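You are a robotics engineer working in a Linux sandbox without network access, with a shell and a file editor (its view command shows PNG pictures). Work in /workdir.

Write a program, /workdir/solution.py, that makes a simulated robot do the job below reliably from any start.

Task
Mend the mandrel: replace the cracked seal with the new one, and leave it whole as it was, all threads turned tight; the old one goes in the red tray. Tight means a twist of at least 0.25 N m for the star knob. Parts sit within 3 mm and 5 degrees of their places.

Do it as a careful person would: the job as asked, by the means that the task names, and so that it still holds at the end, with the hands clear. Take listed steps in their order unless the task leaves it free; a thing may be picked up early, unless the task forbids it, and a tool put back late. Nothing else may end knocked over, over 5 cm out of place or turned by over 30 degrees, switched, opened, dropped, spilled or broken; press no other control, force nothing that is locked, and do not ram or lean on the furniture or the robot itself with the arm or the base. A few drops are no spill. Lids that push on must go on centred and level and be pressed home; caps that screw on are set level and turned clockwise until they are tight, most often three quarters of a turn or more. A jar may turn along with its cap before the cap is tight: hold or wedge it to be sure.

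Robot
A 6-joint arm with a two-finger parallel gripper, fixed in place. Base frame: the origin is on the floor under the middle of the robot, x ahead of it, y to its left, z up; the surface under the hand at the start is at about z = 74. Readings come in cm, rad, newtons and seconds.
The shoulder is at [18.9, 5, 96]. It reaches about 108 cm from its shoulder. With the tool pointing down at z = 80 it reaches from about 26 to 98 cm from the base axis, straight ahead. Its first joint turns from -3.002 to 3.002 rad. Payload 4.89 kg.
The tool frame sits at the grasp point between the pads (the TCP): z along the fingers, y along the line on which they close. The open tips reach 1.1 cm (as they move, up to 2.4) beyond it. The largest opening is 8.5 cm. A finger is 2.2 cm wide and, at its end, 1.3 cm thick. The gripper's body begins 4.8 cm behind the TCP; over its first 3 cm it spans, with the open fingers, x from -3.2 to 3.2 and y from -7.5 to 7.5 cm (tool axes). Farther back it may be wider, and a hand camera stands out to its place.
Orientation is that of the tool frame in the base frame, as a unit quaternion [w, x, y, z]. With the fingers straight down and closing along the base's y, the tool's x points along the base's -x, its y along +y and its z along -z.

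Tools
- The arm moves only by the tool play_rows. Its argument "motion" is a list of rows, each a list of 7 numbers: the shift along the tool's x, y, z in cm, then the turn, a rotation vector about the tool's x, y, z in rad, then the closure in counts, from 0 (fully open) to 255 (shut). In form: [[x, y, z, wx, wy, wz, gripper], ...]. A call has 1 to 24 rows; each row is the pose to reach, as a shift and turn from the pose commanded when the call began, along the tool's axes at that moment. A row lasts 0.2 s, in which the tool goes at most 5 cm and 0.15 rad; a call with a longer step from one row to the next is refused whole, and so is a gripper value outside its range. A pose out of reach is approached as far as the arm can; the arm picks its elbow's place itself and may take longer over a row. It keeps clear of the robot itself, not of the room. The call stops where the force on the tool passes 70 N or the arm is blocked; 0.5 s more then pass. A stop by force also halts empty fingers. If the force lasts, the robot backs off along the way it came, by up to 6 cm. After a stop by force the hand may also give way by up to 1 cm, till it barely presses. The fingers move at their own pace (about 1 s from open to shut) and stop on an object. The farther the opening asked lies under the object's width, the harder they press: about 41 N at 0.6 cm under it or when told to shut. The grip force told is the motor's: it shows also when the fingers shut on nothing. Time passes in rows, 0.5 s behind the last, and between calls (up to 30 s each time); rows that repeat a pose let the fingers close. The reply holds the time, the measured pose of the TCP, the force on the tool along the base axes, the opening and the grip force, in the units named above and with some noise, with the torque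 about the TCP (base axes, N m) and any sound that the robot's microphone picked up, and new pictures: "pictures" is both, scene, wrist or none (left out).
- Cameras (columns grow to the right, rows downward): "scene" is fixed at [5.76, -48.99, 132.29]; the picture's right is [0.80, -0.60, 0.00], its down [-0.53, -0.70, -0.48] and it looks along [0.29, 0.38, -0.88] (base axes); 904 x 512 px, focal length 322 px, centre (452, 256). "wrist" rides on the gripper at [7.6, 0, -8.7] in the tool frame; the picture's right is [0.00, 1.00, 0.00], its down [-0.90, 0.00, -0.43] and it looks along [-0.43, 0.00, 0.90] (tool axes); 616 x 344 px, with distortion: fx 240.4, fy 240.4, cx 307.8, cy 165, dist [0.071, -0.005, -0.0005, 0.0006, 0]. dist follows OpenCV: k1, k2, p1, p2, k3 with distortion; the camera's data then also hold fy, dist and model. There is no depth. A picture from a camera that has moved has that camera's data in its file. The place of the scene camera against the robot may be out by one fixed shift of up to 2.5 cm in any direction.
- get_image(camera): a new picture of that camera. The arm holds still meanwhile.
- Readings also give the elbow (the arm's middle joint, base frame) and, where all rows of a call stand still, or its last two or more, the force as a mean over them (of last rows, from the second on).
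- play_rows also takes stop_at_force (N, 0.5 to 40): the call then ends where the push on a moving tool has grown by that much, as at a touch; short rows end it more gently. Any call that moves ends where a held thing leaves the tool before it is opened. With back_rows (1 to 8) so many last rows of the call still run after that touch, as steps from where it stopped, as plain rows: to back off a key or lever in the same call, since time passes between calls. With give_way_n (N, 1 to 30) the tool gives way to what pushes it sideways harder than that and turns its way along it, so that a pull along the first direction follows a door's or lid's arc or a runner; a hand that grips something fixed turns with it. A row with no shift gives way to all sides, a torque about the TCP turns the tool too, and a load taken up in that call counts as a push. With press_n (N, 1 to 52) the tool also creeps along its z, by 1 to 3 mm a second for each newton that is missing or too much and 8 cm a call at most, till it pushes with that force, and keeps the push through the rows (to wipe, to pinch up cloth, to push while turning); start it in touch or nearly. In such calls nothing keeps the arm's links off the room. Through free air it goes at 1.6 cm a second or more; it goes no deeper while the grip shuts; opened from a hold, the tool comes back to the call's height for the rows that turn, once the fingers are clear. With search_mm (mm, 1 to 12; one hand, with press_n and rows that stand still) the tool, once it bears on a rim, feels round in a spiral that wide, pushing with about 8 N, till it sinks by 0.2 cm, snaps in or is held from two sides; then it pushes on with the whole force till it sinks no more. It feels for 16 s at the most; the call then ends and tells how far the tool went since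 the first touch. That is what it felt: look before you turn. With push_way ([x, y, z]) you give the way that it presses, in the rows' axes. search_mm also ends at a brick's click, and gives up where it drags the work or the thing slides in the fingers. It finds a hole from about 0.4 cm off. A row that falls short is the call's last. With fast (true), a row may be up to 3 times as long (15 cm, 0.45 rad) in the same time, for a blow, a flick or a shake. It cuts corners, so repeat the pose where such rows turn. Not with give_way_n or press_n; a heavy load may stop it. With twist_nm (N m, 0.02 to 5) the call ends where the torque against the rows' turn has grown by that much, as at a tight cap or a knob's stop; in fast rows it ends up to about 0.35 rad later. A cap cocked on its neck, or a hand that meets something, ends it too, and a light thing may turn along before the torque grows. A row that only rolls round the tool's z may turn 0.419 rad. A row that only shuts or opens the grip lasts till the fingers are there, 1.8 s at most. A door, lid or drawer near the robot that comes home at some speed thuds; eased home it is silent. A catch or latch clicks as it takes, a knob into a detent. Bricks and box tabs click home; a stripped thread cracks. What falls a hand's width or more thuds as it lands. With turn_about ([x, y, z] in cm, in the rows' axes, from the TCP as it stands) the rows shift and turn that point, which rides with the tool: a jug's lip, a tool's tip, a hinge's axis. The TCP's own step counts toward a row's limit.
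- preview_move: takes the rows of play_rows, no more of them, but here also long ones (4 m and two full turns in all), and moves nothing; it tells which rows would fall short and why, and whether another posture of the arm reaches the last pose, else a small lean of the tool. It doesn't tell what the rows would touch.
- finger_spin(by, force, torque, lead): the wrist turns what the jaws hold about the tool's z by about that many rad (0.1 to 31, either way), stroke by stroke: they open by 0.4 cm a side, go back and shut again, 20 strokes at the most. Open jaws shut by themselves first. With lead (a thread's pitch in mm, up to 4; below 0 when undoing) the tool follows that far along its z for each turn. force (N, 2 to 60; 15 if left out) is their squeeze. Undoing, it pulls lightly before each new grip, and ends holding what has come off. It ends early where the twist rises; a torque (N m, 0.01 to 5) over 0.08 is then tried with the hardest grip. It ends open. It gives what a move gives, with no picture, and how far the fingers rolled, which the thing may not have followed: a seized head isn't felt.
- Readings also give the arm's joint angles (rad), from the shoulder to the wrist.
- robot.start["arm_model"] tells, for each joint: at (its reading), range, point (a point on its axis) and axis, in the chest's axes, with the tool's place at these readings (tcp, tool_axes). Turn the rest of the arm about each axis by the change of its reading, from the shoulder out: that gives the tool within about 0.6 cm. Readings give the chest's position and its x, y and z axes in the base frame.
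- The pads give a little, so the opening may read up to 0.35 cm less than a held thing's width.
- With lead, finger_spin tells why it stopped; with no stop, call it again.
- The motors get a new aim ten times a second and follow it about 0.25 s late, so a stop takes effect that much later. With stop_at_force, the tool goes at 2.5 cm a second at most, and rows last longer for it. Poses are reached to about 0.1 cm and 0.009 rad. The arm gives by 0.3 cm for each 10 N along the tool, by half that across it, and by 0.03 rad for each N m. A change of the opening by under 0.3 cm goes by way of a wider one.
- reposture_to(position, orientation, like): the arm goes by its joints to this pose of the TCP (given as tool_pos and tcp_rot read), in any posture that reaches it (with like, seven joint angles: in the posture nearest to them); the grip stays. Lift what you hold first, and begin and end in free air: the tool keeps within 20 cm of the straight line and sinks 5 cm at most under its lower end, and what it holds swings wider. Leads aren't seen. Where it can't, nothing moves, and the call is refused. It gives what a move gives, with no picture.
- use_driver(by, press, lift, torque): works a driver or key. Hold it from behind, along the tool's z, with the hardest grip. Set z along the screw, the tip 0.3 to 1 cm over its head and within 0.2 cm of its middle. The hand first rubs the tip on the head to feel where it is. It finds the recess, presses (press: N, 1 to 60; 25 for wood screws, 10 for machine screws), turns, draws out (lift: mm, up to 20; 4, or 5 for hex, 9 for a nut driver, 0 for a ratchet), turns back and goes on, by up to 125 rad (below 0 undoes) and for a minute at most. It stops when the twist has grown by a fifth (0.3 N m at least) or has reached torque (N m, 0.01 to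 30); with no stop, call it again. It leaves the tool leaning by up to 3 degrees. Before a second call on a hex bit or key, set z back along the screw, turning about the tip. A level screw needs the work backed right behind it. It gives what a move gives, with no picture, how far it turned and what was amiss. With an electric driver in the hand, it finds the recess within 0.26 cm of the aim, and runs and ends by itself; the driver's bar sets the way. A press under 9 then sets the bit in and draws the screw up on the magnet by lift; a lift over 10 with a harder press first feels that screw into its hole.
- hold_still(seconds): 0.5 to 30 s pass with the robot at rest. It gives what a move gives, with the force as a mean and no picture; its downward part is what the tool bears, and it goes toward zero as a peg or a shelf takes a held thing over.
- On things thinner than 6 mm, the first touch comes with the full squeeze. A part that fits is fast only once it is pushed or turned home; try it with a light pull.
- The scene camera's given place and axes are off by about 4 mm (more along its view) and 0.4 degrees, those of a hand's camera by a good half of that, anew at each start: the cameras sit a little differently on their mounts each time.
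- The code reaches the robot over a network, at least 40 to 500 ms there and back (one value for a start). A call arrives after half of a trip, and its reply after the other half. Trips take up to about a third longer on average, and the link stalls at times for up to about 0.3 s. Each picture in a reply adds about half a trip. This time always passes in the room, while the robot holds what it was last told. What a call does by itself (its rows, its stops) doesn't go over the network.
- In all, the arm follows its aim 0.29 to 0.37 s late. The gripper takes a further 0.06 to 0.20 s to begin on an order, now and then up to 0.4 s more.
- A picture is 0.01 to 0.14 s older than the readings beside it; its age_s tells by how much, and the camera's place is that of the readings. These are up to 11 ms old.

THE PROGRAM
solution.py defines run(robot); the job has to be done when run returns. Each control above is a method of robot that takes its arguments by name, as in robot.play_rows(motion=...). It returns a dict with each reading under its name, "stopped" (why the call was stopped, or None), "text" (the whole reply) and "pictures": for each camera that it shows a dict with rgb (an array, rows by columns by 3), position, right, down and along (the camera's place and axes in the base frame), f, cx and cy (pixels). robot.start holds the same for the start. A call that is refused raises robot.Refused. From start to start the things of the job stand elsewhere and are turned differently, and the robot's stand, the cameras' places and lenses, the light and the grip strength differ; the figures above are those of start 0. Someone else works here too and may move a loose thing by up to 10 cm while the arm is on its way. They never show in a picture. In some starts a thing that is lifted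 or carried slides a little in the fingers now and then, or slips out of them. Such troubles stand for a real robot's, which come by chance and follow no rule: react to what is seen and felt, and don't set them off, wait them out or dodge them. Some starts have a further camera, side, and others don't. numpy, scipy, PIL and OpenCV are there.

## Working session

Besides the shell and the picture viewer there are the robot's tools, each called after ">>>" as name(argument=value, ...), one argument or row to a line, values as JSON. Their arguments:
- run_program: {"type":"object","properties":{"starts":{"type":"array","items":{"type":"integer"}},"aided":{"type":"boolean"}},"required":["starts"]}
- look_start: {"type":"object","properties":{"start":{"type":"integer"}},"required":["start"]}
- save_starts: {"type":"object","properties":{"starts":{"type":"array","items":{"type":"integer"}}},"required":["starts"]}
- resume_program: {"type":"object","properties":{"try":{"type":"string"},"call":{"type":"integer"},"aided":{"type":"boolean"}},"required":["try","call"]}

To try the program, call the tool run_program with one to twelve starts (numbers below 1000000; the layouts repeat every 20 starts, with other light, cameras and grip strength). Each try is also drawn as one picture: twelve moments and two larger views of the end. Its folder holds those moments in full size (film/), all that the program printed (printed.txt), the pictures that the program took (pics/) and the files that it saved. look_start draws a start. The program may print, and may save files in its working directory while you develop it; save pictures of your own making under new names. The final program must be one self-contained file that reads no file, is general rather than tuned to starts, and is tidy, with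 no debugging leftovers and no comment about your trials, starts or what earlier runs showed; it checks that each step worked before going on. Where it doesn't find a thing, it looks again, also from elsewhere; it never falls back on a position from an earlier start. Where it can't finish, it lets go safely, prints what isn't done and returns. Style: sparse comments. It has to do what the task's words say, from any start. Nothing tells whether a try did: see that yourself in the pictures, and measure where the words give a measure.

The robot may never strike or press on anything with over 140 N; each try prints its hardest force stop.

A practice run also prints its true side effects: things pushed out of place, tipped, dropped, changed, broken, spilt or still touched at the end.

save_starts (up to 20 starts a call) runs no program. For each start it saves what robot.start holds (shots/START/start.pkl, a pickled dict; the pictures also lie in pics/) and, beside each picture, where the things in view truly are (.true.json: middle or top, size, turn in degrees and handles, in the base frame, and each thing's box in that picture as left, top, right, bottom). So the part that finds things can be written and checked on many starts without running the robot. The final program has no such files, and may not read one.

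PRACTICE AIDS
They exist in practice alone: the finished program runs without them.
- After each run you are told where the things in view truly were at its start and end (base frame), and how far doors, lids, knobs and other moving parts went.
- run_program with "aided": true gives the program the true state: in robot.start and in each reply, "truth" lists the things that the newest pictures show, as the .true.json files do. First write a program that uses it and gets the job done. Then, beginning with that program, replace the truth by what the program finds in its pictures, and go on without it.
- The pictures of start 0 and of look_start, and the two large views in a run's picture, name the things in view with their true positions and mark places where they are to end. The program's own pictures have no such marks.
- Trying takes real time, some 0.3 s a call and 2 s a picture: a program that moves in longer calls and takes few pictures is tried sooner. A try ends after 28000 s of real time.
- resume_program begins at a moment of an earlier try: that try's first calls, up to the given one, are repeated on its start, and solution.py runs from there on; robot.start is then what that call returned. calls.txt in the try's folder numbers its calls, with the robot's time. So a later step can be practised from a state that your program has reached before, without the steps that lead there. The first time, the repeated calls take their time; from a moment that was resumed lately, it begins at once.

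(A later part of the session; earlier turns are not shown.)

```bash
cd /workdir && wc -l src/*.py && cat src/a_vision.py
```

```text
  231 src/a_vision.py
  176 src/b_fit.py
  255 src/c_hand.py
  491 src/d_job.py
 1153 total
"""Replace the mandrel's cracked seal. Lengths are in cm, angles in rad."""
from dataclasses import dataclass
from itertools import combinations, islice, product

import cv2
import numpy as np
from scipy.optimize import least_squares
from scipy.spatial.transform import Rotation

BENCH = 74.0
PLATE_HALF = np.array([6.0, 5.0])
PLATE_TOP = BENCH + 2.2
SCREWS = np.array([[4.8, 3.8], [-4.8, 3.8], [-4.8, -3.8], [4.8, -3.8]])
SEAT = BENCH + 3.4
STUD_TOP = BENCH + 6.8
PITCH = 0.15
TRAY_HALF = np.array([7.5, 5.5])
TRAY_FLOOR = BENCH + 0.4
TRAY_RIM = BENCH + 3.5
MAT_COLOUR = np.array([112, 140, 122], np.float32)
UP = np.array([0.0, 0.0, 1.0])
deg = np.radians
norm = np.linalg.norm


class Failed(Exception):
    """The job cannot go on."""


class OutOfReach(Failed):
    """The arm fell short of a pose."""


class Slipped(Exception):
    """The held part has left the fingers."""


def ramp(x, low, high):
    return np.clip((x - low) / (high - low), 0, 1)


def wrap(angle, period=2 * np.pi):
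    return (angle + period / 2) % period - period / 2


def heading(angle):
    return np.array([np.cos(angle), np.sin(angle)])


def bearing(vector):
    return np.arctan2(vector[1], vector[0])


def turned(points, angle):
    return points @ np.array([heading(angle), heading(angle + np.pi / 2)])


def disc(radius):
    return cv2.getStructuringElement(cv2.MORPH_ELLIPSE, (2 * round(radius) + 1,) * 2)


# ---------------------------------------------------------------- pictures

def mat_gains(rgb):
    """Channel gains that give the green mat its usual colour."""
    pixels = cv2.blur(rgb, (7, 7))[::3, ::3].reshape(-1, 3).astype(np.float32) + 1
    pixels = pixels[(pixels[:, 1] > 70) & (pixels[:, 1] < 240)]
    if len(pixels) < 200:
        return np.ones(3, np.float32)
    tint = np.log(pixels[:, [0, 2]] / pixels[:, [1]])
    green = -tint.sum(1) - 0.5 * abs(tint[:, 0] - tint[:, 1])
    alike = green > np.quantile(green, 0.97)
    for _ in range(2):
        alike = norm(tint - np.median(tint[alike], 0), axis=1) < 0.08
    return MAT_COLOUR / np.median(pixels[alike], 0)


def colour_masks(rgb, gains):
    """How much each pixel looks like each material, from 0 to 1."""
    image = cv2.GaussianBlur(rgb.astype(np.float32), (0, 0), 0.7) * gains
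    r, g, b = cv2.split(image)
    most, least = image.max(2), image.min(2)
    chroma = (most - least) / (most + least + 20)
    warm = ramp((r - g) / (r + g + 10), 0.06, 0.14)
    rubber = ramp((g - b) / np.maximum(r - b, 5), 0.14, 0.24)
    vivid = np.maximum(ramp((r - b) / (r + b + 10), 0.5, 0.6), ramp(r, 145, 175))
    green = (g - (r + b) / 2) / (g + 10)
    dark = ramp(g, 118, 82) * ramp((most - least) / (g + 40), 0.13, 0.07)
    blue = ramp((b - g) / (b + g + 10), -0.03, 0.03) * ramp((b - r) / (b + r + 10), 0.05, 0.13)
    white = ramp(least, 175, 195) * ramp(chroma, 0.1, 0.06)
    return {
        "orange": warm * rubber * vivid,
        "brown": warm * rubber * (1 - vivid),
        "red": warm * (1 - rubber) * ramp(r - b, 15, 30),
        "blue": blue,
        "dark": dark,
        "grey": np.maximum(dark, ramp(green, 0.09, 0.04) * ramp(chroma, 0.1, 0.06)),
        "white": white,
        "light": b / 255,
        "mat": ramp(green, 0.05, 0.1) * ramp(chroma, 0.3, 0.22) * (1 - warm) * (1 - blue) * (1 - dark),
        "bare": 1 - np.maximum.reduce([warm, blue, dark, white, ramp(chroma, 0.22, 0.3)]),
    }


class Grid:
    """A square of cells on a level plane."""

    def __init__(self, centre, half, cell):
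        self.cell = cell
        self.corner = np.asarray(centre[:2]) - half
        steps = np.arange(0, 2 * half, cell)
        self.points = self.corner + np.stack(np.meshgrid(steps, steps), -1)

    def at(self, z):
        return np.dstack([self.points, np.full(self.points.shape[:2], z)])

    def read(self, cells, points):
        index = np.rint((points[..., :2] - self.corner) / self.cell).astype(int)
        index = np.clip(index, 0, len(cells) - 1)
        return cells[index[..., 1], index[..., 0]]

    def blobs(self, mask, smallest, largest, thinnest=0):
        """Outlines of the patches whose area is within the limits."""
        solid = cv2.morphologyEx((mask > 0.5).astype(np.uint8), cv2.MORPH_OPEN, disc(thinnest / 2 / self.cell))
        count, labels, stats, _ = cv2.connectedComponentsWithStats(solid)
        return [self.points[labels == i].astype(np.float32) for i in range(1, count)
                if smallest < stats[i, cv2.CC_STAT_AREA] * self.cell ** 2 < largest]


class View:
    """One picture, with the pose of its camera (axes: right, down, along)."""

    def __init__(self, picture, gains, position, rotation, on_hand=True):
        self.lens = np.array([[picture["f"], 0, picture["cx"]],
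                              [0, picture.get("fy", picture["f"]), picture["cy"]], [0, 0, 1]])
        self.distortion = picture.get("dist", [0] * 5)
        self.masks = colour_masks(picture["rgb"], gains)
        v, u = np.indices(picture["rgb"].shape[:2])
        fingers = (v - picture["cy"] > 0.1 * picture["f"]) & (abs(u - picture["cx"]) > 0.27 * picture["f"])
        self.masks["unhidden"] = np.float32(~(fingers & on_hand))
        self.position, self.rotation = np.asarray(position, float), rotation

    def sample(self, material, points):
        """A material's mask where a 2-D array of points appears; 0 outside the picture."""
        local = (points - self.position) @ self.rotation.as_matrix()
        x, y = np.moveaxis(local[..., :2] / np.maximum(local[..., 2:], 1e-3), -1, 0)
        k1, k2, p1, p2, k3 = self.distortion
        rr = np.minimum(x * x + y * y, 4)
        radial = 1 + rr * (k1 + rr * (k2 + rr * k3))
        u = self.lens[0, 0] * (x * radial + 2 * p1 * x * y + p2 * (rr + 2 * x * x)) + self.lens[0, 2]
        v = self.lens[1, 1] * (y * radial + p1 * (rr + 2 * y * y) + 2 * p2 * x * y) + self.lens[1, 2]
        u, v = (np.clip(c, -9, 9999).astype(np.float32) for c in (u, v))
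        return cv2.remap(self.masks[material], u, v, cv2.INTER_LINEAR)

    def blobs(self, material, grid, z, *limits):
        return grid.blobs(self.sample(material, grid.at(z)), *limits)


def plate_candidates(view):
    """Blue patches of the plate's size, those with mat all round them first."""
    grid = Grid([0, 0], 100, 0.3)
    found = []
    for blob in view.blobs("blue", grid, PLATE_TOP, 35, 220, 1.6):
        centre = np.array(cv2.minAreaRect(blob)[0])
        around = Grid(centre, 11, 0.5)
        outside = norm(around.points - centre, axis=2) > 8
        found.append((view.sample("mat", around.at(BENCH))[outside].mean(), centre))
    return [entry for entry in found if entry[0] > 0.2]


def screw_heads(view, near):
    """Round dark spots of a screw head's size on blue."""
    grid = Grid(near, 12, 0.06)
    light, blue = (view.sample(material, grid.at(PLATE_TOP)) for material in ("light", "blue"))
    around = cv2.morphologyEx(light, cv2.MORPH_CLOSE, disc(0.9 / grid.cell))
    heads = []
    for spot in grid.blobs(light < 0.7 * around, 0.45, 1.7, 0.3):
        centre = spot.mean(0)
        rim = centre + 0.9 * heading(np.arange(0, 2 * np.pi, 0.3)).T
        roundness = len(spot) * grid.cell ** 2 / (np.pi * cv2.minEnclosingCircle(spot)[1] ** 2)
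        if roundness > 0.75 and grid.read(blue, rim).mean() > 0.6:
            heads.append(centre)
    return heads


def match_screws(heads, centre, angle, within):
    """Pairs of a seen head and its offset on the plate."""
    expected = centre + turned(SCREWS, angle)
    return [(head, SCREWS[i]) for head in heads for i in range(4) if norm(head - expected[i]) < within]


def plate_pose(view, near):
    """Centre and direction of the plate whose screws show, or None."""
    heads = screw_heads(view, near)
    for a, b in combinations(heads, 2):
        for screw in SCREWS[:2]:
            centre, angle = (a + b) / 2, wrap(bearing(a - b) - bearing(screw), np.pi)
            if len(match_screws(heads, centre, angle, 0.5)) == 4:
                return centre, angle
    return None


def calibrate(views, centre, angle):
    """The plate's pose and the error of the camera's mount, from the screws in several views."""
    sightings = [(view, view.rotation.inv().apply([*head, PLATE_TOP] - view.position), screw)
                 for view in views for head, screw in match_screws(screw_heads(view, centre), centre, angle, 1.6)]
    if len(sightings) < 3 * len(views):
        return None

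    def residuals(values):
        shift, twist = values[3:6], Rotation.from_rotvec(values[6:])
        errors = []
        for view, ray, screw in sightings:
            eye, ray = view.position + view.rotation.apply(shift), (view.rotation * twist).apply(ray)
            hit = eye + ray * (PLATE_TOP - eye[2]) / ray[2]
            errors.extend((hit[:2] - values[:2] - turned(screw, values[2])) / 0.06)
        return np.array([*errors, *shift / 0.3, *values[6:] / 0.008])

    result = least_squares(residuals, [*centre, angle, 0, 0, 0, 0, 0, 0], loss="soft_l1", x_scale="jac")
    if np.median(abs(result.fun)) > 2.5:
        return None
    return result.x[:2], result.x[2], result.x[3:6], Rotation.from_rotvec(result.x[6:])


def tray_pose(view, near):
    """Centre and long direction of the tray, if the view shows all of it."""
    for blob in view.blobs("red", Grid(near, 40, 0.25), TRAY_RIM - 0.5, 110, 280, 1.0):
        centre, (a, b), angle = cv2.minAreaRect(blob)
        if (abs(sorted([a, b], reverse=True) - 2 * TRAY_HALF - 0.6) < 1.6).all():
            return np.array(centre), deg(angle) + (a < b) * np.pi / 2
    return None
```

```bash
cd /workdir && cat src/b_fit.py
```

```text
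# ---------------------------------------------------------------- poses of the parts

def cylinder_outline(eye, rays, low, high, radius, lobes=0.0, bore=0.0, rounding=0.15):
    """Signed distance of each ray from the outline of a cylinder along z."""
    rise = np.where(abs(rays[2]) < 1e-4, 1e-4, rays[2])
    spread = rays[0] ** 2 + rays[1] ** 2 + 1e-9
    ends = np.sort([(low + rounding - eye[2]) / rise, (high - rounding - eye[2]) / rise], 0)
    nearest = -(eye[0] * rays[0] + eye[1] * rays[1]) / spread

    def beyond(along, radius):
        x, y = eye[0] + along * rays[0], eye[1] + along * rays[1]
        r = np.sqrt(x * x + y * y) + 1e-6
        slope = (x * rays[0] + y * rays[1]) / r / rise
        if lobes:
            radius = radius + lobes * np.cos(6 * np.arctan2(y, x))
            slope = slope * ((along == ends[0]) | (along == ends[1]))
        return (r - radius) / np.sqrt(1 + slope * slope)

    offsets = np.linspace(-1.2, 1.2, 5) if lobes else np.zeros(1)
    along = np.clip(nearest + offsets[:, None, None] / np.sqrt(spread), *ends)
    beside = np.hypot(eye[0] + nearest * rays[0], eye[1] + nearest * rays[1]) - radius - lobes
    outside = np.maximum(beyond(along, radius - rounding).min(0) - rounding, beside)
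    if bore:
        outside = np.maximum(outside, -beyond(ends, bore + rounding).max(0) - rounding)
    return outside


def draw_seal(eye, rays, fill):
    ring = fill(cylinder_outline(eye, rays, -0.9, 0.9, 2.6, bore=1.0))
    return [(ring, ring)]


def draw_knob(eye, rays, fill):
    """The knob's black plastic, and the whole knob with its steel washer."""
    head = fill(cylinder_outline(eye, rays, 0.25, 1.75, 2.04, lobes=0.21, rounding=0.25))
    hub = fill(cylinder_outline(eye, rays, -1.5, 0.5, 1.05))
    washer = fill(cylinder_outline(eye, rays, -1.75, -1.35, 2.2, rounding=0.05))
    black = np.maximum(head, hub)
    whole = np.maximum(black, washer)
    if eye[2] > -1.75:
        return [(black, whole), (whole, whole)]
    bore = fill(cylinder_outline(eye, rays, -1.76, -1.74, 0.52, rounding=0))
    black = np.maximum(black * (1 - washer), bore)
    return [(black, black), (whole, whole)]


@dataclass(eq=False)
class Part:
    name: str
    materials: dict
    draw: callable
    radius: float
    height: float
    grip_point: float
    most_lean: float
    good_match: float

    def points(self, pose):
        """Points on the part's two end faces."""
        face = [r * self.radius * heading(a) for r in (0, 0.5, 1) for a in deg(np.arange(0, 360, 20))]
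        return pose.centre + pose.rotation.apply([[*p, end * self.height / 2] for p in face for end in (-1, 1)])


NEW_SEAL = Part("new seal", {"orange": 1}, draw_seal, 2.6, 1.8, 0.0, deg(45), 0.72)
OLD_SEAL = Part("cracked seal", {"brown": 1}, draw_seal, 2.6, 1.8, 0.0, deg(45), 0.72)
KNOB = Part("star knob", {"dark": 1, "grey": 0.6}, draw_knob, 2.25, 3.5, 1.0, deg(70), 0.58)


@dataclass
class Pose:
    centre: np.ndarray
    rotation: Rotation
    match: float = 0.0
    misfit: float = np.inf

    @property
    def axis(self):
        return self.rotation.apply(UP)

    @property
    def tilt(self):
        return np.arccos(np.clip(self.axis[2], -1, 1))

    @property
    def spin(self):
        return bearing(self.rotation.apply([1, 0, 0]))


class Outlines:
    """Fits a part's drawn outline to what some views show around a point."""

    def __init__(self, part, views, around, stud, cell=0.14, half=4.2):
        self.part, self.cell, self.patches = part, cell, []
        steps = np.arange(-half, half, cell / 2)
        for view in views:
            sight = (around - view.position) / norm(around - view.position)
            across = np.cross(sight, view.rotation.apply([0, 1, 0]))
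            across /= norm(across)
            points = around + steps[:, None, None] * np.cross(sight, across) + steps[:, None] * across
            seen = [cv2.blur(view.sample(material, points), (3, 3))[::2, ::2] for material in part.materials]
            rays = points[::2, ::2] - view.position
            rays = np.moveaxis(rays / norm(rays, axis=2, keepdims=True), 2, 0)
            clear = cylinder_outline(view.position - [*stud, 0], rays, SEAT, STUD_TOP, 0.9) > 0.1
            clear &= view.sample("unhidden", points[::2, ::2]) > 0.9
            self.patches.append((view.position, rays.astype(np.float32), seen, clear))

    def compare(self, pose, swell):
        def fill(distance):
            return 0.5 - 0.5 * np.tanh((distance - swell) / (0.7 * self.cell))

        inverse = pose.rotation.as_matrix().T.astype(np.float32)
        for position, rays, seen, clear in self.patches:
            eye = inverse @ (position - pose.centre).astype(np.float32)
            drawn = self.part.draw(eye, np.tensordot(inverse, rays, 1), fill)
            for limits, mask, weight in zip(drawn, seen, self.part.materials.values()):
                yield np.clip(mask, *limits) * clear, mask * clear, weight

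    def fit(self, start, free):
        """Free are any of the shifts x, y, z (0-2) and the turns about the part's axes (3-5)."""
        def unpack(values):
            change = np.zeros(7)
            change[[*free, 6]] = values
            return Pose(start.centre + change[:3], start.rotation * Rotation.from_rotvec(change[3:6] / 2)), change[6]

        def residuals(values):
            errors = np.concatenate([weight * cv2.GaussianBlur(drawn - seen, (0, 0), 0.8).ravel()
                                     for drawn, seen, weight in self.compare(*unpack(values))])
            # What is seen but not drawn may be a shadow or another thing, so it counts less.
            errors[errors < 0] *= 0.6
            return np.concatenate([errors, 0.1 * values, 20 * values[-1:]]) * self.cell

        def slopes(values):
            here = residuals(values)
            return np.array([residuals(values + step) - here for step in 0.02 * np.eye(len(values))]).T / 0.02

        result = least_squares(residuals, np.zeros(len(free) + 1), slopes, method="lm", max_nfev=12, ftol=1e-3)
        pose, swell = unpack(result.x)
        pose.misfit = result.cost
        pose.match = self.overlap(pose, swell)
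        return pose

    def overlap(self, pose, swell):
        """How well drawn and seen agree on and near the part, in the worst of the views."""
        sums = []
        for drawn, seen, weight in self.compare(pose, swell):
            near = cv2.dilate((drawn > 0.5).astype(np.uint8), disc(0.6 / self.cell))
            sums.append([weight * np.minimum(drawn, seen).sum(), weight * (np.maximum(drawn, seen) * near).sum()])
        shared, total = np.reshape(sums, (len(self.patches), -1, 2)).sum(1).T
        shown = total * self.cell ** 2 > 4
        return min(shared[shown] / total[shown]) if 2 * shown.sum() > len(shown) else 0.0


def fit_pose(part, views, around, stud):
    """The part's pose from several views, however it lies; level unless the views say otherwise."""
    rough = Outlines(part, views, around, stud, cell=0.35, half=5)
    if part is KNOB:
        level = [(spin, tilt, 0) for spin in (0, 30) for tilt in (0, 180)]
        tilted = [(way, tilt, 30) for way in range(0, 360, 60) for tilt in (40, 90, 140)]
    else:
        level = [(0, 0, 0)]
        tilted = [(way, tilt, 0) for way in range(0, 360, 60) for tilt in (25, 70)]

    def best(starts, free):
        poses = [rough.fit(Pose(around, Rotation.from_euler("ZYZ", start, degrees=True)), free) for start in starts]
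        poses.sort(key=lambda pose: pose.misfit)
        return [fine.fit(pose, free) for pose in poses[:2]]

    fine = Outlines(part, views, around, stud, half=5)
    flat, free = (min(best(*group), key=lambda pose: pose.misfit)
                  for group in ((level, (0, 1, 2, 5)), (tilted, range(6))))
    pose = flat if flat.misfit < 1.1 * free.misfit + 0.12 else free
    if part is not KNOB and pose.axis[2] < 0:
        pose.rotation = pose.rotation * Rotation.from_rotvec([np.pi, 0, 0])
    return pose
```

```bash
cd /workdir && cat src/c_hand.py
```

```text
# ---------------------------------------------------------------- the hand

OPEN = 8.5
TRAVEL_Z = BENCH + 30
TURN_STEP = 0.13
BASE_AXIS = np.array([6.0, 0.0])
WRIST_RADIUS = 5.5
REACH = 100


def tool_rotation(yaw, lean=0.0):
    """Fingers down and the camera toward yaw; a lean lifts the camera's side."""
    return Rotation.from_euler("ZYX", np.stack(np.broadcast_arrays(yaw, -lean, np.pi), -1))


def measured_pose(reply):
    w, x, y, z = reply["tcp_rot"]
    return np.array(reply["tool_pos"], float), Rotation.from_quat([x, y, z, w])


def camera_pose(picture):
    axes = np.transpose([picture["right"], picture["down"], picture["along"]])
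    return np.array(picture["position"], float), Rotation.from_matrix(axes)


def hand_points(width):
    """Points on the outside of the fingers, body and camera, in the tool's axes."""
    tip = np.interp(width, [4.2, 5.2, 7.0, OPEN], [2.3, 2.1, 1.65, 1.1])
    points = [[x, side * (width / 2 + out), tip - back] for side in (-1, 1) for x in (-1.1, 0, 1.1)
              for out, back in ((0, 0), (0.65, 0), (1.3, 0), (2, 3), (3, 4.5))]
    points += [[x, y, z] for x in (-3.2, 0, 3.2) for y in np.linspace(-7.5, 7.5, 9) for z in (-4.8, -7)]
    points += [[x, y, -7] for x in (5, 7.5, 10) for y in np.linspace(-4.5, 4.5, 5)]
    points += [[*(4 * heading(a)), -z] for a in deg(np.arange(0, 360, 20)) for z in range(8, 14)]
    return np.array(points)


def wrist_line(pose):
    """Points along the middle of the arm's three wrist joints, for a pose of the tool."""
    along = tool_rotation(*pose[3:]).apply(UP)
    last = pose[:3] - 24.2 * along
    reach = last[:2] - BASE_AXIS
    across = np.array([*heading(bearing(reach) + np.arccos(min(13.3 / norm(reach), 1))), 0])
    inward = np.cross(across, along)
    middle = last + 10 * inward / norm(inward)
    corners = [last + 10 * along, last, middle, middle - 14 * across]
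    return np.linspace(corners[:-1], corners[1:], 6).reshape(-1, 3)


class Hand:
    """Moves the tool and keeps track of its commanded pose, which is steadier than the readings."""

    def __init__(self, robot):
        self.robot, self.reply = robot, robot.start
        self.place, self.rotation = measured_pose(robot.start)
        self.yaw = bearing(self.rotation.apply([1, 0, 0]))
        self.lean = 0.0
        self.width = OPEN
        self.held_width = None
        self.load = np.zeros((0, 3))

    @property
    def pose(self):
        return np.array([*self.place, self.yaw, self.lean])

    @property
    def force(self):
        return np.array(self.reply.get("mean force", self.reply["wrist_force"]))

    @property
    def closure(self):
        return max(0, 255 * (1 - self.width / OPEN))

    def points(self):
        return np.vstack([hand_points(self.held_width or self.width), self.load])

    def yaw_room(self, place):
        """The yaw at which the last joint would be mid-range over a place."""
        swing = wrap(bearing(place) - bearing(self.place))
        return self.yaw + self.reply["joint angles"][-1] + swing

    def rows(self, poses):
        shifts = self.rotation.inv().apply(poses[:, :3] - self.place)
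        turns = (self.rotation.inv() * tool_rotation(poses[:, 3], poses[:, 4])).as_rotvec()
        return np.c_[shifts, turns, np.full(len(poses), self.closure)].tolist()

    def reaches(self, pose):
        return "short" not in self.robot.preview_move(motion=self.rows(np.array([pose], float)))["text"]

    def play(self, poses, rows, **options):
        """One call; returns whether it ran to its end."""
        start = self.pose
        self.reply = self.robot.play_rows(motion=rows, **options)
        place, rotation = measured_pose(self.reply)
        short = "out of reach" in self.reply["text"] or norm(place - poses[-1, :3]) > 1.5
        arrived = not (short or self.reply["stopped"])
        if arrived and "press_n" not in options:
            self.place, (self.yaw, self.lean) = poses[-1, :3], poses[-1, 3:]
            self.rotation = tool_rotation(self.yaw, self.lean)
        else:
            straight_down = "stop_at_force" in options and norm(poses[-1, :2] - start[:2]) < 0.01
            self.place = np.array([*start[:2], place[2]]) if straight_down else place
            self.rotation = rotation
            x = rotation.apply([1, 0, 0])
            middle = (start[3] + poses[-1, 3]) / 2
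            self.yaw, self.lean = middle + wrap(bearing(x) - middle), np.arcsin(x[2])
        if self.held_width and self.reply["grip_width"] < self.held_width - 1.2:
            self.held_width, self.load = None, self.load[:0]
            raise Slipped
        return arrived

    def follow(self, waypoints, step=3.5, settle=0, pictures=None, **options):
        """Goes through poses (x, y, z, yaw, lean), at most step cm a row; False if stopped."""
        poses = [self.pose]
        for end in waypoints:
            change = end - poses[-1]
            count = int(max(norm(change[:3]) / step, norm(change[3:]) / TURN_STEP) + 0.999) or 1
            poses.extend(np.linspace(poses[-1], end, count + 1)[1:])
        poses = np.array(poses[1:] + poses[-1:] * settle)
        calls = np.array_split(poses, (len(poses) + 22) // 23)
        for call in calls:
            if pictures and call is calls[-1]:
                options["pictures"] = pictures
            if not self.play(call, self.rows(call), **options):
                return False
        return True

    def move(self, place, yaw=None, lean=None, **options):
        pose = [*place, self.yaw if yaw is None else yaw, self.lean if lean is None else lean]
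        return self.follow([np.array(pose)], **options)

    def feel_to(self, z, step=0.2, force=5):
        """Straight up or down until something touches; True if nothing did."""
        return self.move([*self.place[:2], z], step=step, stop_at_force=force)

    def roll(self, angle, rise=0.0, rate=0.39, settle=0, **options):
        """Turns about the tool's axis, clockwise from above for a positive angle."""
        shares = np.linspace(0, 1, int(abs(angle) / rate) + 2)[1:]
        shares = np.r_[shares, [1] * settle][:, None]
        rows = shares * [0, 0, -rise, 0, 0, angle, 0] + [0, 0, 0, 0, 0, 0, self.closure]
        return self.play(self.pose + shares * [0, 0, rise, -angle, 0], rows.tolist(), **options)

    def search(self):
        """Presses down lightly and feels round for a way in; True if it sank or is held."""
        still = np.array([self.pose] * 3)
        self.play(still, self.rows(still), press_n=8, search_mm=6)
        return bool(self.reply["stopped"])

    def fingers(self, width):
        self.width, self.held_width, self.load = width, None, self.load[:0]
        self.roll(0)
        return self.reply["grip_width"]

    def hold(self, points):
        """Notes that the shut fingers hold a part with these points."""
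        self.held_width = self.reply["grip_width"]
        self.load = self.rotation.inv().apply(points - self.place)

    def steady(self):
        """Draws the tracked pose a little toward the readings; call it at rest in free air."""
        place, rotation = measured_pose(self.reply)
        self.place = self.place + 0.3 * (place - self.place)
        self.rotation = self.rotation * Rotation.from_rotvec(0.3 * (self.rotation.inv() * rotation).as_rotvec())


# ---------------------------------------------------------------- the bench

class Bench:
    """A map of what stands how high, and of where the mat is free."""

    def __init__(self, stud, plate_angle, front):
        self.stud, self.plate_angle, self.front = stud, plate_angle, front
        self.grid = Grid(stud, 70, 0.25)
        self.mat = np.zeros(self.grid.points.shape[:2], bool)
        self.card = self.mat.copy()
        self.bare = []
        self.tray = None
        self.parts = {}

    def add(self, view):
        plane = self.grid.at(BENCH)
        mat, bare, white, blue = (view.sample(m, plane) > 0.5 for m in ("mat", "bare", "white", "blue"))
        self.mat |= cv2.morphologyEx(np.uint8(mat), cv2.MORPH_OPEN, disc(4)) > 0
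        self.bare = [*self.bare[-3:], bare]
        for blob in self.grid.blobs(white, 60, np.inf, 0.8):
            inside = self.hull(blob)
            if blue[inside].mean() > 0.04:
                self.card |= inside
        self.tray = tray_pose(view, self.stud) or self.tray

    def hull(self, points):
        corners = (cv2.convexHull(np.float32(points)) - self.grid.corner) / self.grid.cell
        return cv2.fillConvexPoly(np.zeros(self.mat.shape, np.uint8), np.int32(corners), 1) > 0

    def box(self, centre, angle, half):
        return (abs(turned(self.grid.points - centre, -angle)) < half).all(2)

    def circle(self, centre, radius):
        return norm(self.grid.points - centre[:2], axis=2) < radius

    def on_mat(self):
        return self.hull(max(self.grid.blobs(self.mat, 0, np.inf), key=len))

    def heights(self, without=None):
        """The height of each cell, leaving out one part; beyond the mat, fittings may lie about."""
        top = BENCH + ~np.any(self.bare, 0) + 5 * ~self.on_mat()
        if without in self.parts:
            top[self.circle(self.parts[without].centre, without.radius + 0.4)] = BENCH
        if self.tray:
            top[self.box(*self.tray, TRAY_HALF)] = TRAY_RIM
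            top[self.box(*self.tray, TRAY_HALF - 0.6)] = TRAY_FLOOR
        top[self.box(self.stud, self.plate_angle, PLATE_HALF)] = PLATE_TOP
        top[self.circle(self.stud, 2.3)] = SEAT
        top[self.circle(self.stud, 1.0)] = STUD_TOP
        for part, pose in self.parts.items():
            if part is not without:
                points = part.points(pose)
                top = np.maximum(top, self.hull(points[:, :2]) * points[:, 2].max())
        # The instruction card leans back from its foot.
        card = self.card & ~self.mat
        depth = sum(self.grid.read(card, self.grid.points + k * heading(self.front)) for k in range(10))
        return np.maximum(top, BENCH + 2.7 * card * depth).astype(np.float32)

    def resting_z(self, points, poses, margin, without=None):
        """For each pose, the tool's height at which its points or the wrist would first touch."""
        heights = self.heights(without)
        under_tool, under_wrist = (cv2.dilate(heights, disc(r / self.grid.cell)) for r in (margin, WRIST_RADIUS))

        def depth(pose):
            tool, wrist = pose[:3] + tool_rotation(*pose[3:]).apply(points), wrist_line(pose)
            return max((self.grid.read(under_tool, tool) - tool[:, 2]).max(),
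                       (self.grid.read(under_wrist, wrist) - wrist[:, 2]).max() + WRIST_RADIUS)

        return np.array([pose[2] + depth(pose) for pose in poses])

    def clash(self, points, poses, margin, without):
        return np.maximum(self.resting_z(points, poses, margin, without) - poses[:, 2], 0)

    def free_spots(self, near):
        """Roomy places on the mat, close by and well in from its edge, the best first."""
        def depth(cells):
            return cv2.distanceTransform(np.uint8(cells), cv2.DIST_L2, 5) * self.grid.cell

        on_mat = self.on_mat()
        taken = cv2.morphologyEx(np.uint8(self.heights() > BENCH), cv2.MORPH_OPEN, disc(1)) > 0
        room = depth(on_mat & ~taken)
        cost = (norm(self.grid.points - near[:2], axis=2) - 4 * np.minimum(room, 6.5)
                - np.minimum(depth(on_mat), 18) + np.maximum(norm(self.grid.points, axis=2) - 80, 0) * 3)
        cost[room < 4] = np.inf
        spots = []
        while len(spots) < 6 and np.isfinite(cost.min()):
            spots.append(self.grid.points.reshape(-1, 2)[cost.argmin()])
            cost[self.circle(spots[-1], 6)] = np.inf
        return spots
```

```bash
cd /workdir && cat src/d_job.py; cat dev/build.sh; cat dev/t7.py
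```

```text
# ---------------------------------------------------------------- the job

TIGHT = 0.5
ATTEMPTS = 12


class Job:
    def __init__(self, robot):
        self.robot, self.hand = robot, Hand(robot)
        position, rotation = camera_pose(robot.start["pictures"]["wrist"])
        inverse = self.hand.rotation.inv()
        self.mount = inverse.apply(position - self.hand.place), inverse * rotation
        self.gains = self.bench = None
        self.home = self.hand.yaw
        self.half_turns = 0

    # ------------------------------------------------------------ moving and looking

    def view(self):
        """The wrist picture of the last move."""
        hand, picture = self.hand, self.hand.reply["pictures"]["wrist"]
        hand.steady()
        gains = mat_gains(picture["rgb"]) if self.gains is None else self.gains
        view = View(picture, gains, hand.place + hand.rotation.apply(self.mount[0]), hand.rotation * self.mount[1])
        if self.bench:
            self.bench.add(view)
        return view

    def scene_view(self):
        picture = self.robot.get_image(camera="scene")["pictures"]["scene"]
        return View(picture, mat_gains(picture["rgb"]), *camera_pose(picture), on_hand=False)

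    def travel(self, place, yaw, lean=0.0, held=None, **options):
        """To a pose, clear of what is on the map.

        A part is carried slowly and low, so that it does not bounce far if it slips out.
        """
        hand, end = self.hand, np.array([*place, yaw, lean])
        change = end - hand.pose
        step = 1.2 if held else 3.5
        rows = int(max(norm(change[:2]) / step, norm(change[3:]) / TURN_STEP)) + 1
        poses = np.linspace(hand.pose, end, 4 * rows + 1)
        if self.bench:
            needed = self.bench.resting_z(hand.points(), poses, 0.8, without=held) + (1.5 if held else 2)
            apart = abs(np.subtract.outer(*[np.arange(len(poses))] * 2))
            needed = np.minimum((needed - np.maximum(apart - 2, 0) * step / 4).max(1), TRAVEL_Z)
        else:
            needed = np.full(len(poses), max(hand.place[2], place[2]))
        poses[:, 2] = np.maximum(poses[:, 2].min() if held else poses[:, 2], needed)
        poses[0, 2] = max(poses[0, 2], hand.place[2])
        end[2] = max(end[2], poses[-1, 2]) if self.bench else end[2]
        if not hand.follow([*poses[::4], end], step=step, **options):
            stopped = hand.reply["stopped"]
            raise Failed(f"the arm was stopped: {stopped}") if stopped else OutOfReach("a place is out of reach")

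    def look(self, spot, z, yaw):
        """A picture from over a spot, or from as near to it as the arm reaches."""
        spot = np.array(spot[:2], float)
        for _ in range(25):
            if self.hand.reaches([*spot, z + 2, self.hand.yaw, 0]):
                break
            spot -= 2 * heading(bearing(spot)) * np.sign(norm(spot) - 50)
        self.hand.width = OPEN
        try:
            self.travel([*spot, z], yaw, settle=1, pictures="wrist")
        except OutOfReach:
            self.hand.move(self.hand.place, settle=1, pictures="wrist")
        return self.view()

    def align(self):
        """Corrects the tracked place of the hand by the plate's screws."""
        self.hand.move(self.hand.place, settle=1, pictures="wrist")
        stud, angle = self.bench.stud, self.bench.plate_angle
        pairs = match_screws(screw_heads(self.view(), stud), stud, angle, 0.7)
        if len(pairs) >= 2:
            self.hand.place[:2] -= np.mean([head - stud - turned(screw, angle) for head, screw in pairs], 0)

    # ------------------------------------------------------------ finding things

    def plate_guesses(self):
        picture = self.robot.start["pictures"]["wrist"]
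        views = [View(picture, mat_gains(picture["rgb"]), *camera_pose(picture)), self.scene_view()]
        found = sorted((entry for view in views for entry in plate_candidates(view)), key=lambda entry: -entry[0])
        yield from (centre for _, centre in found[:3])
        start = bearing(self.robot.start["tool_pos"])
        for swing in (0, -30, 30, -60, 60, -90, 90):
            spot = 62 * heading(start + deg(swing))
            found = plate_candidates(self.look(spot, TRAVEL_Z + 4, self.hand.yaw_room(spot)))
            yield from (centre for _, centre in sorted(found, key=lambda entry: -entry[0])[:2])

    def find_mandrel(self):
        hand = self.hand
        hand.move([*hand.place[:2], max(hand.place[2], TRAVEL_Z)], lean=0)
        for guess in self.plate_guesses():
            middle = hand.yaw_room(guess)
            view = self.look(guess + 4 * heading(middle), TRAVEL_Z, middle)
            plate = plate_pose(view, guess)
            if plate and self.measure_mandrel(*plate):
                return
        raise Failed("the mandrel was not found")

    def measure_mandrel(self, centre, angle):
        """Looks at the plate from round about, which also shows how the camera sits on the hand."""
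        hand = self.hand
        middle = hand.yaw_room(centre)
        front = middle + wrap(angle + np.pi / 2 - middle, np.pi)
        self.home = np.clip(front, middle - deg(40), middle + deg(40))
        views = [self.look(centre, TRAVEL_Z, self.home)]
        self.gains = mat_gains(hand.reply["pictures"]["wrist"]["rgb"])
        views += [self.look(centre, BENCH + up, self.home + deg(turn))
                  for up, turn in ((22, 55), (16, 110), (13, 0), (16, -110), (22, -55))]
        result = calibrate(views, centre, angle)
        if result is None:
            self.gains = None
            hand.move([*hand.place[:2], TRAVEL_Z], self.home)
            return False
        centre, angle, shift, twist = result
        self.mount = self.mount[0] + self.mount[1].apply(shift), self.mount[1] * twist
        self.bench = Bench(centre, angle, front)
        for view in views:
            view.position, view.rotation = view.position + view.rotation.apply(shift), view.rotation * twist
            self.bench.add(view)
        for part, z in ((OLD_SEAL, SEAT + 0.9), (KNOB, SEAT + 3.55)):
            self.bench.parts[part] = Pose(np.array([*centre, z]), Rotation.identity())
        return True

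    def sightings(self, part, view):
        """Places where the view shows a patch of the part's colour and size."""
        grid = Grid(self.bench.stud, 70, 0.2)
        plane = grid.at(BENCH + 2.5)
        shown = view.sample("unhidden", plane)
        spots = [blob.mean(0) for material in part.materials
                 for blob in grid.blobs(view.sample(material, plane), 4, 42, 0.9)
                 if cv2.minEnclosingCircle(blob)[1] < 4.8]
        card = self.bench.card & ~self.bench.mat
        return [spot for spot in spots if norm(spot - BASE_AXIS) < REACH
                and grid.read(shown, spot) > 0.5 and not self.bench.grid.read(card, spot)]

    def overviews(self, near):
        """Views of ever more of the bench."""
        yield self.look(near, BENCH + 22, self.home)
        yield self.look(near, TRAVEL_Z, self.home + deg(60))
        yield self.scene_view()
        for aside, ahead in ((0, 12), (-25, 5), (25, 5), (-25, -12), (25, -12), (-50, 0), (50, 0)):
            spot = self.bench.stud + turned(np.array([ahead, aside]), self.bench.front)
            yield self.look(spot, TRAVEL_Z, self.hand.yaw_room(spot))

    def locate(self, part):
        """The part's pose, searched for from where it was last known."""
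        known = self.bench.parts.get(part)
        near = known.centre[:2] if known else self.bench.stud
        for least_match in (part.good_match, 0.8 * part.good_match):
            tried = []
            for view in self.overviews(near):
                spots = sorted(self.sightings(part, view), key=lambda spot: norm(spot - near))
                for spot in spots[:4]:
                    if all(norm(spot - other) > 2.5 for other in tried):
                        tried.append(spot)
                        pose = self.inspect(part, spot, least_match)
                        if pose:
                            self.bench.parts[part] = pose
                            return pose
        raise Failed(f"the {part.name} was not found")

    def inspect(self, part, spot, least_match):
        """The pose of the part near a spot, from three sides; None if it is not there."""
        for _ in range(3):
            views = [self.look(spot, BENCH + 13, self.home + deg(turn)) for turn in (-85, 85, 0)]
            seen = [[s for s in self.sightings(part, view) if norm(s - spot) < 12] for view in views]
            nearest = [min(spots, key=lambda s: norm(s - spot)) for spots in seen if spots]
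            close = [s for s in nearest if norm(s - spot) < 3.5]
            pose = fit_pose(part, views, np.array([*np.mean(close or [spot], 0), BENCH + 2.5]), self.bench.stud)
            bottom = part.points(pose)[:, 2].min()
            if pose.match > least_match and BENCH - 0.8 < bottom < STUD_TOP + 2:
                if bottom < BENCH + 0.35:
                    pose.centre[2] += BENCH - bottom
                return pose
            if not seen[-1] or norm(nearest[-1] - spot) < 1:
                return None
            spot = nearest[-1]
        return None

    def locate_tray(self):
        near = self.bench.tray[0] if self.bench.tray else self.bench.stud
        for view in self.overviews(near):
            tray = tray_pose(view, self.bench.stud)
            tray = tray and tray_pose(self.look(tray[0] - 3 * heading(self.home), BENCH + 22, self.home), tray[0])
            if tray:
                self.bench.tray = tray
                return
        raise Failed("the red tray was not found")

    # ------------------------------------------------------------ picking and placing

    def grasp_poses(self, part, pose):
        """Tool poses from which to shut on the part, the most promising first."""
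        bench, width = self.bench, 2 * part.radius + 1.3
        middle = self.hand.yaw_room(pose.centre)
        if deg(10) < pose.tilt < deg(170):
            yaws = bearing(pose.axis) + np.pi * np.arange(-2, 4)
        elif part is KNOB:
            yaws = pose.spin + deg(np.arange(-360, 540, 60))
        else:
            yaws = self.home + deg(np.arange(-90, 91, 15))
        yaws = yaws[(abs(yaws - middle) < deg(160)) & (abs(yaws - self.home) < deg(170))]
        grip = pose.centre + part.grip_point * pose.axis
        bottom = part.points(pose)[:, 2].min()
        tools = []
        for yaw, lean in product(yaws, deg([0, -12, -24, 12, 24])):
            back = -tool_rotation(yaw, lean).apply(UP)
            z = max(grip[2] + back[2], bottom + 0.4 + 2.1 * back[2] + 1.1 * abs(np.sin(lean)))
            tools.append([*(grip + back * (z - grip[2]) / back[2]), yaw, lean])
        tools = np.array(tools)
        cost = 0.25 * abs(tools[:, 3] - self.home) + 20 * abs(tools[:, 4])
        cost += sum(bench.clash(hand_points(width), tools, margin, part) for margin in (0.25, 0.75))
        if part is KNOB:
            # The hand leans far only one way, so a lying knob's head should be on the camera's side.
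            cost += 2 * (pose.axis[:2] @ heading(tools[:, 3]) < -0.5)
        return tools[np.argsort(cost)]

    def pick(self, part, pose, skip):
        """Shuts the fingers on the part and lifts it; False if that did not work."""
        hand = self.hand
        reached = (tool for tool in self.grasp_poses(part, pose) if hand.reaches(tool + [0, 0, 6, 0, 0]))
        choices = list(islice(reached, skip + 1))
        if not choices:
            raise Failed(f"the {part.name} is out of reach")
        tool = choices[-1]
        hand.width = 2 * part.radius + 1.3
        self.travel(tool[:3] + 6 * UP, *tool[3:], settle=1, pictures="wrist")
        now = Outlines(part, [self.view()], pose.centre, self.bench.stud).fit(pose, (0, 1))
        if now.match < 0.7 * pose.match or norm(now.centre - pose.centre) > 0.8:
            return False
        tool[:3] += now.centre - pose.centre
        hand.move([*tool[:2], hand.place[2]])
        if not hand.feel_to(tool[2], step=0.3):
            hand.feel_to(hand.place[2] + 0.5, force=15)
        if hand.place[2] < tool[2] + 1.4 and abs(hand.fingers(0) - 2 * part.radius) < 0.7:
            hand.hold(part.points(now))
            on_stud = norm(pose.centre[:2] - self.bench.stud) < 2.5
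            rise = max(STUD_TOP + 1.5 - part.points(pose)[:, 2].min(), 1) if on_stud else 1.5
            if hand.feel_to(hand.place[2] + rise, step=0.5, force=20):
                self.bench.parts[part] = now
                return True
            hand.feel_to(tool[2])
        self.release(part)
        return False

    def release(self, part):
        hand = self.hand
        if hand.held_width:
            self.note(part)
        hand.fingers(2 * part.radius + 1.5)
        hand.feel_to(hand.place[2] + 1.5, step=0.5, force=15)
        hand.move(hand.place + 5 * UP, step=2)

    def note(self, part):
        """Maps the part as standing under the hand."""
        centre = self.hand.place + self.hand.rotation.apply(self.hand.load).mean(0)
        self.bench.parts[part] = Pose(centre, Rotation.identity())

    def lower(self, part, floor):
        """Sets the held part down on what is under it and lets go."""
        hand = self.hand
        hand.feel_to(floor - hand.rotation.apply(hand.load)[:, 2].min() - 0.5)
        self.release(part)

    def stand_aside(self, part):
        """Sets the held part down on free mat, leaning the hand to bring it nearer upright."""
        hand, bench = self.hand, self.bench
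        axis = hand.rotation.inv().apply(bench.parts[part].axis)
        lean = np.arctan2(axis[0], -axis[2])
        lean = part.most_lean if abs(lean) > deg(150) else np.clip(lean, deg(-30), part.most_lean)
        self.travel(hand.place, self.home, hand.lean, held=part, settle=1, pictures="wrist")
        self.view()
        tools, cost = [], []
        for rank, spot in enumerate(bench.free_spots(hand.place)):
            across = hand.yaw_room(spot) + deg([-110, -90, -70, 70, 90, 110])
            for yaw in [self.home] if abs(lean) < deg(3) else across:
                tools.append([*spot, BENCH - tool_rotation(yaw, lean).apply(hand.load)[:, 2].min(), yaw, lean])
                cost.append(0.2 * rank + 0.1 * abs(yaw - self.home))
        tools = np.reshape(tools, (-1, 5))
        for tool in tools[np.argsort(cost + bench.clash(hand_points(hand.held_width + 2), tools, 1.0, part))]:
            if hand.reaches(tool) and hand.reaches(tool + [0, 0, 8, 0, 0]):
                if abs(lean - hand.lean) > deg(5):
                    self.travel(tool[:3], tool[3], hand.lean, held=part)
                self.travel(tool[:3], *tool[3:], held=part)
                self.lower(part, BENCH)
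                self.travel(hand.place, hand.yaw)
                return
        raise Failed(f"there is no free place for the {part.name}")

    def bring(self, part, is_there, put):
        """Looks for the part, picks it up and puts it, until it is seen to be there."""
        misses = 0
        for _ in range(ATTEMPTS):
            pose = self.locate(part)
            if is_there(pose):
                return pose
            try:
                if part is KNOB and self.knob_on_stud(pose):
                    self.unscrew(pose)
                    put(part)
                elif not self.pick(part, pose, skip=misses // 2):
                    misses += 1
                elif pose.tilt > deg(6) or abs(self.hand.lean) > deg(3):
                    self.stand_aside(part)
                else:
                    put(part)
            except Slipped:
                self.after_slip(part)
        raise Failed(f"the {part.name} could not be brought to its place")

    def after_slip(self, part):
        print(f"The {part.name} slipped out of the fingers; looking for it.")
        self.bench.parts[part] = Pose(np.array([*self.hand.place[:2], BENCH + 2]), Rotation.identity())
        self.hand.move(self.hand.place + 6 * UP, step=2)
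        self.travel(self.hand.place, self.hand.yaw)

    def put_in_tray(self, part):
        hand = self.hand
        for _ in range(4):
            centre, angle = self.bench.tray
            yaw = self.home + wrap(angle + np.pi / 2 - self.home, np.pi)
            self.travel([*centre, TRAY_RIM + 1.5 + part.height + 1], yaw, held=part, settle=1, pictures="wrist")
            floor = Grid(centre, 4, 0.25).at(TRAY_FLOOR)
            view = self.view()
            if view.sample("mat", floor).mean() < 0.02 and view.sample("red", floor).mean() > 0.2:
                return self.lower(part, TRAY_FLOOR)
            hand.move([*hand.place[:2], BENCH + 20], step=2, settle=1, pictures="wrist")
            self.view()
        self.stand_aside(part)
        self.locate_tray()

    def put_on_stud(self, part):
        """Lowers the held part over the stud, feeling for the way in if it stops high."""
        hand, stud = self.hand, self.bench.stud
        below = -hand.rotation.apply(hand.load)[:, 2].min()
        seated = (STUD_TOP - 0.75 if part is KNOB else SEAT) + below
        self.travel([*stud, STUD_TOP + 1.5 + below], self.home, held=part)
        self.align()
        hand.move([*stud, hand.place[2]], settle=1)
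        hand.feel_to(seated - 1)
        held = False
        for _ in range(3):
            before = hand.place[2]
            if before < seated + 0.15:
                break
            held = hand.search()
            if part is KNOB or hand.place[2] > before - 0.2:
                break
        if hand.place[2] - below < STUD_TOP + (0.7 if held else -0.5):
            hand.move(hand.place + 0.15 * UP)
            self.release(part)
        else:
            hand.feel_to(STUD_TOP + 2 + below, step=0.5, force=20)
            self.stand_aside(part)

    # ------------------------------------------------------------ the knob's thread

    def straddle(self, pose, turn):
        """Brings the open fingers down beside the flats of the knob on the stud."""
        hand, stud = self.hand, self.bench.stud
        middle = hand.yaw_room(stud)
        wanted = np.clip(self.home, middle - deg(25), middle + deg(25))
        yaw = wanted + turn + wrap(pose.spin - wanted - turn, deg(60))
        z = np.clip(pose.centre[2] + KNOB.height / 2, SEAT + 5.3, SEAT + 6.2)
        hand.width = 2 * KNOB.radius + 1.3
        self.travel([*stud, z + 5], yaw)
        self.align()
        hand.move([*stud, hand.place[2]])
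        if not hand.feel_to(z, step=0.4, force=8):
            raise Failed("the fingers did not get round the star knob")

    def grip_knob(self):
        if abs(self.hand.fingers(0) - 2 * KNOB.radius) > 0.8:
            raise Failed("the fingers lost the star knob")

    def unscrew(self, pose):
        """Half turns under a light pull, until the knob comes away."""
        hand, pull = self.hand, 0.4
        self.straddle(pose, -np.pi / 2)
        for _ in range(40):
            self.half_turns += 1
            self.grip_knob()
            hand.roll(-np.pi, rise=PITCH / 2 + pull, settle=2)
            z = hand.place[2]
            if hand.force[2] > -3.5:
                hand.hold(KNOB.points(Pose(hand.place - KNOB.height / 2 * UP, Rotation.identity())))
                if hand.feel_to(z + 0.8, step=0.1, force=7):
                    hand.feel_to(STUD_TOP + 1.5 + KNOB.height, step=0.5, force=20)
                    return
                hand.move([*hand.place[:2], z])
            hand.fingers(2 * KNOB.radius + 1.2)
            hand.roll(np.pi, rise=-pull)
        raise Failed("the star knob did not come off")

    def screw_on(self, pose):
        """Half turns until the knob is tight; returns how many it took, or None."""
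        hand = self.hand
        self.straddle(pose, np.pi / 2)
        start = hand.yaw
        for count in range(1, self.half_turns + 9):
            self.grip_knob()
            free = hand.roll(np.pi, rise=-PITCH / 2, rate=0.135, twist_nm=0.3)
            if not free and self.tighten():
                return count
            hand.fingers(2 * KNOB.radius + 1.2)
            back = deg(60) * np.floor((start - hand.yaw) / deg(60) + 0.2)
            hand.roll(-back)
        return None

    def tighten(self):
        """Small turns until the twist holds well above the limit."""
        twists = [0.0]
        for _ in range(14):
            self.hand.roll(0.035, settle=2)
            twists.append(self.hand.reply["ft_torque"][2])
            if min(twists[-2:]) >= TIGHT:
                return True
        return False

    # ------------------------------------------------------------ the steps

    def on_stud(self, pose, lowest, highest):
        centred = norm(pose.centre[:2] - self.bench.stud) < 0.35
        return centred and pose.tilt < deg(8) and lowest < pose.centre[2] < highest

    def knob_on_stud(self, pose):
        return self.on_stud(pose, SEAT + 2.5, STUD_TOP + 1.7)

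    def in_tray(self, pose):
        self.locate_tray()
        centre, angle = self.bench.tray
        inside = (abs(turned(pose.centre[:2] - centre, -angle)) < TRAY_HALF - 1.5).all()
        return inside and pose.centre[2] < TRAY_FLOOR + 2

    def set_aside(self, pose):
        return norm(pose.centre[:2] - self.bench.stud) > 8.5 and pose.tilt < deg(6)

    def take_knob_off(self):
        self.bring(KNOB, self.set_aside, self.stand_aside)

    def discard_old_seal(self):
        self.bring(OLD_SEAL, self.in_tray, self.put_in_tray)

    def fit_new_seal(self):
        self.bring(NEW_SEAL, lambda pose: self.on_stud(pose, SEAT, SEAT + 1.5), self.put_on_stud)

    def put_knob_back(self):
        for _ in range(3):
            count = self.screw_on(self.bring(KNOB, self.knob_on_stud, self.put_on_stud))
            self.release(KNOB)
            if count and count >= self.half_turns - 3:
                return
            needed = self.half_turns
            self.take_knob_off()
            self.half_turns = needed
        raise Failed("the star knob would not screw home")

    def let_go(self):
        """Sets down what is held and takes the hand clear."""
        hand = self.hand
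        try:
            if hand.held_width:
                hand.feel_to(BENCH + 1)
        except Slipped:
            pass
        hand.fingers(max(hand.reply["grip_width"], 6.8))
        hand.move([*hand.place[:2], max(hand.place[2], BENCH + 24)], step=2)


def run(robot):
    job = Job(robot)
    steps = [
        ("find the mandrel", job.find_mandrel),
        ("take the star knob off", job.take_knob_off),
        ("put the cracked seal in the red tray", job.discard_old_seal),
        ("fit the new seal", job.fit_new_seal),
        ("screw the star knob on tight", job.put_knob_back),
        ("check that the cracked seal is still in the tray", job.discard_old_seal),
    ]
    for i, (_, step) in enumerate(steps):
        try:
            step()
        except Exception as error:
            print(f"Stopped: {error}. Not done: {'; '.join(name for name, _ in steps[i:])}.")
            break
    job.let_go()
cd /workdir; cat src/a_vision.py src/b_fit.py src/c_hand.py src/d_job.py "$@" > solution.py; python3 -m py_compile solution.py && wc -l solution.py
exec(open('dev/off.py').read())
K={s:[x for x in json.load(open(f'shots/{s}/pics/000_scene.true.json'))['things'] if x['name']=='star knob'][0]['centre'][:2] for s in range(20)}
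G=[];bad=[];ims=[]; cols={p:[] for p in ('new seal','cracked seal')}
for s in [*range(20),*range(100,160)]:
    r=pickle.load(open(f'shots/{s}/start.pkl','rb')); k=np.array(K[s%20]); found=[]
    for c in ('wrist','scene'):
        v=picview(r['pictures'][c]); found+=[(round(float(a),2),c,round(float(norm(b-k)),1)) for a,b in plate_candidates(v)]
    found.sort(key=lambda e:-e[0]); G.append(MAT_COLOUR/mat_gains(r['pictures']['wrist']['rgb']))
    if not found or found[0][2]>5 or len(found)>2: print(s,found,list(r['pictures']))
    T={x['name']:x for x in json.load(open(f'shots/{s}/pics/000_wrist.true.json'))['things']}; v=picview(r['pictures']['wrist'])
    if 'new seal' in T:
        c=np.array(T['new seal']['centre']); g=Grid(c,5,0.2); a=[v.sample(m,g.at(75.5)).sum()*0.04 for m in ('orange','brown','red')]
        cols['new seal'].append([s,*a])
G=np.array(G); print('mat',G.min(0),G.max(0),'r/g',(G[:,0]/G[:,1]).min(),(G[:,0]/G[:,1]).max(),'b/g',(G[:,2]/G[:,1]).min(),(G[:,2]/G[:,1]).max())
A=np.array(cols['new seal']); print(len(A)); print(A[np.argsort(A[:,1]/(A[:,1:].sum(1)+1e-3))][:8])
```

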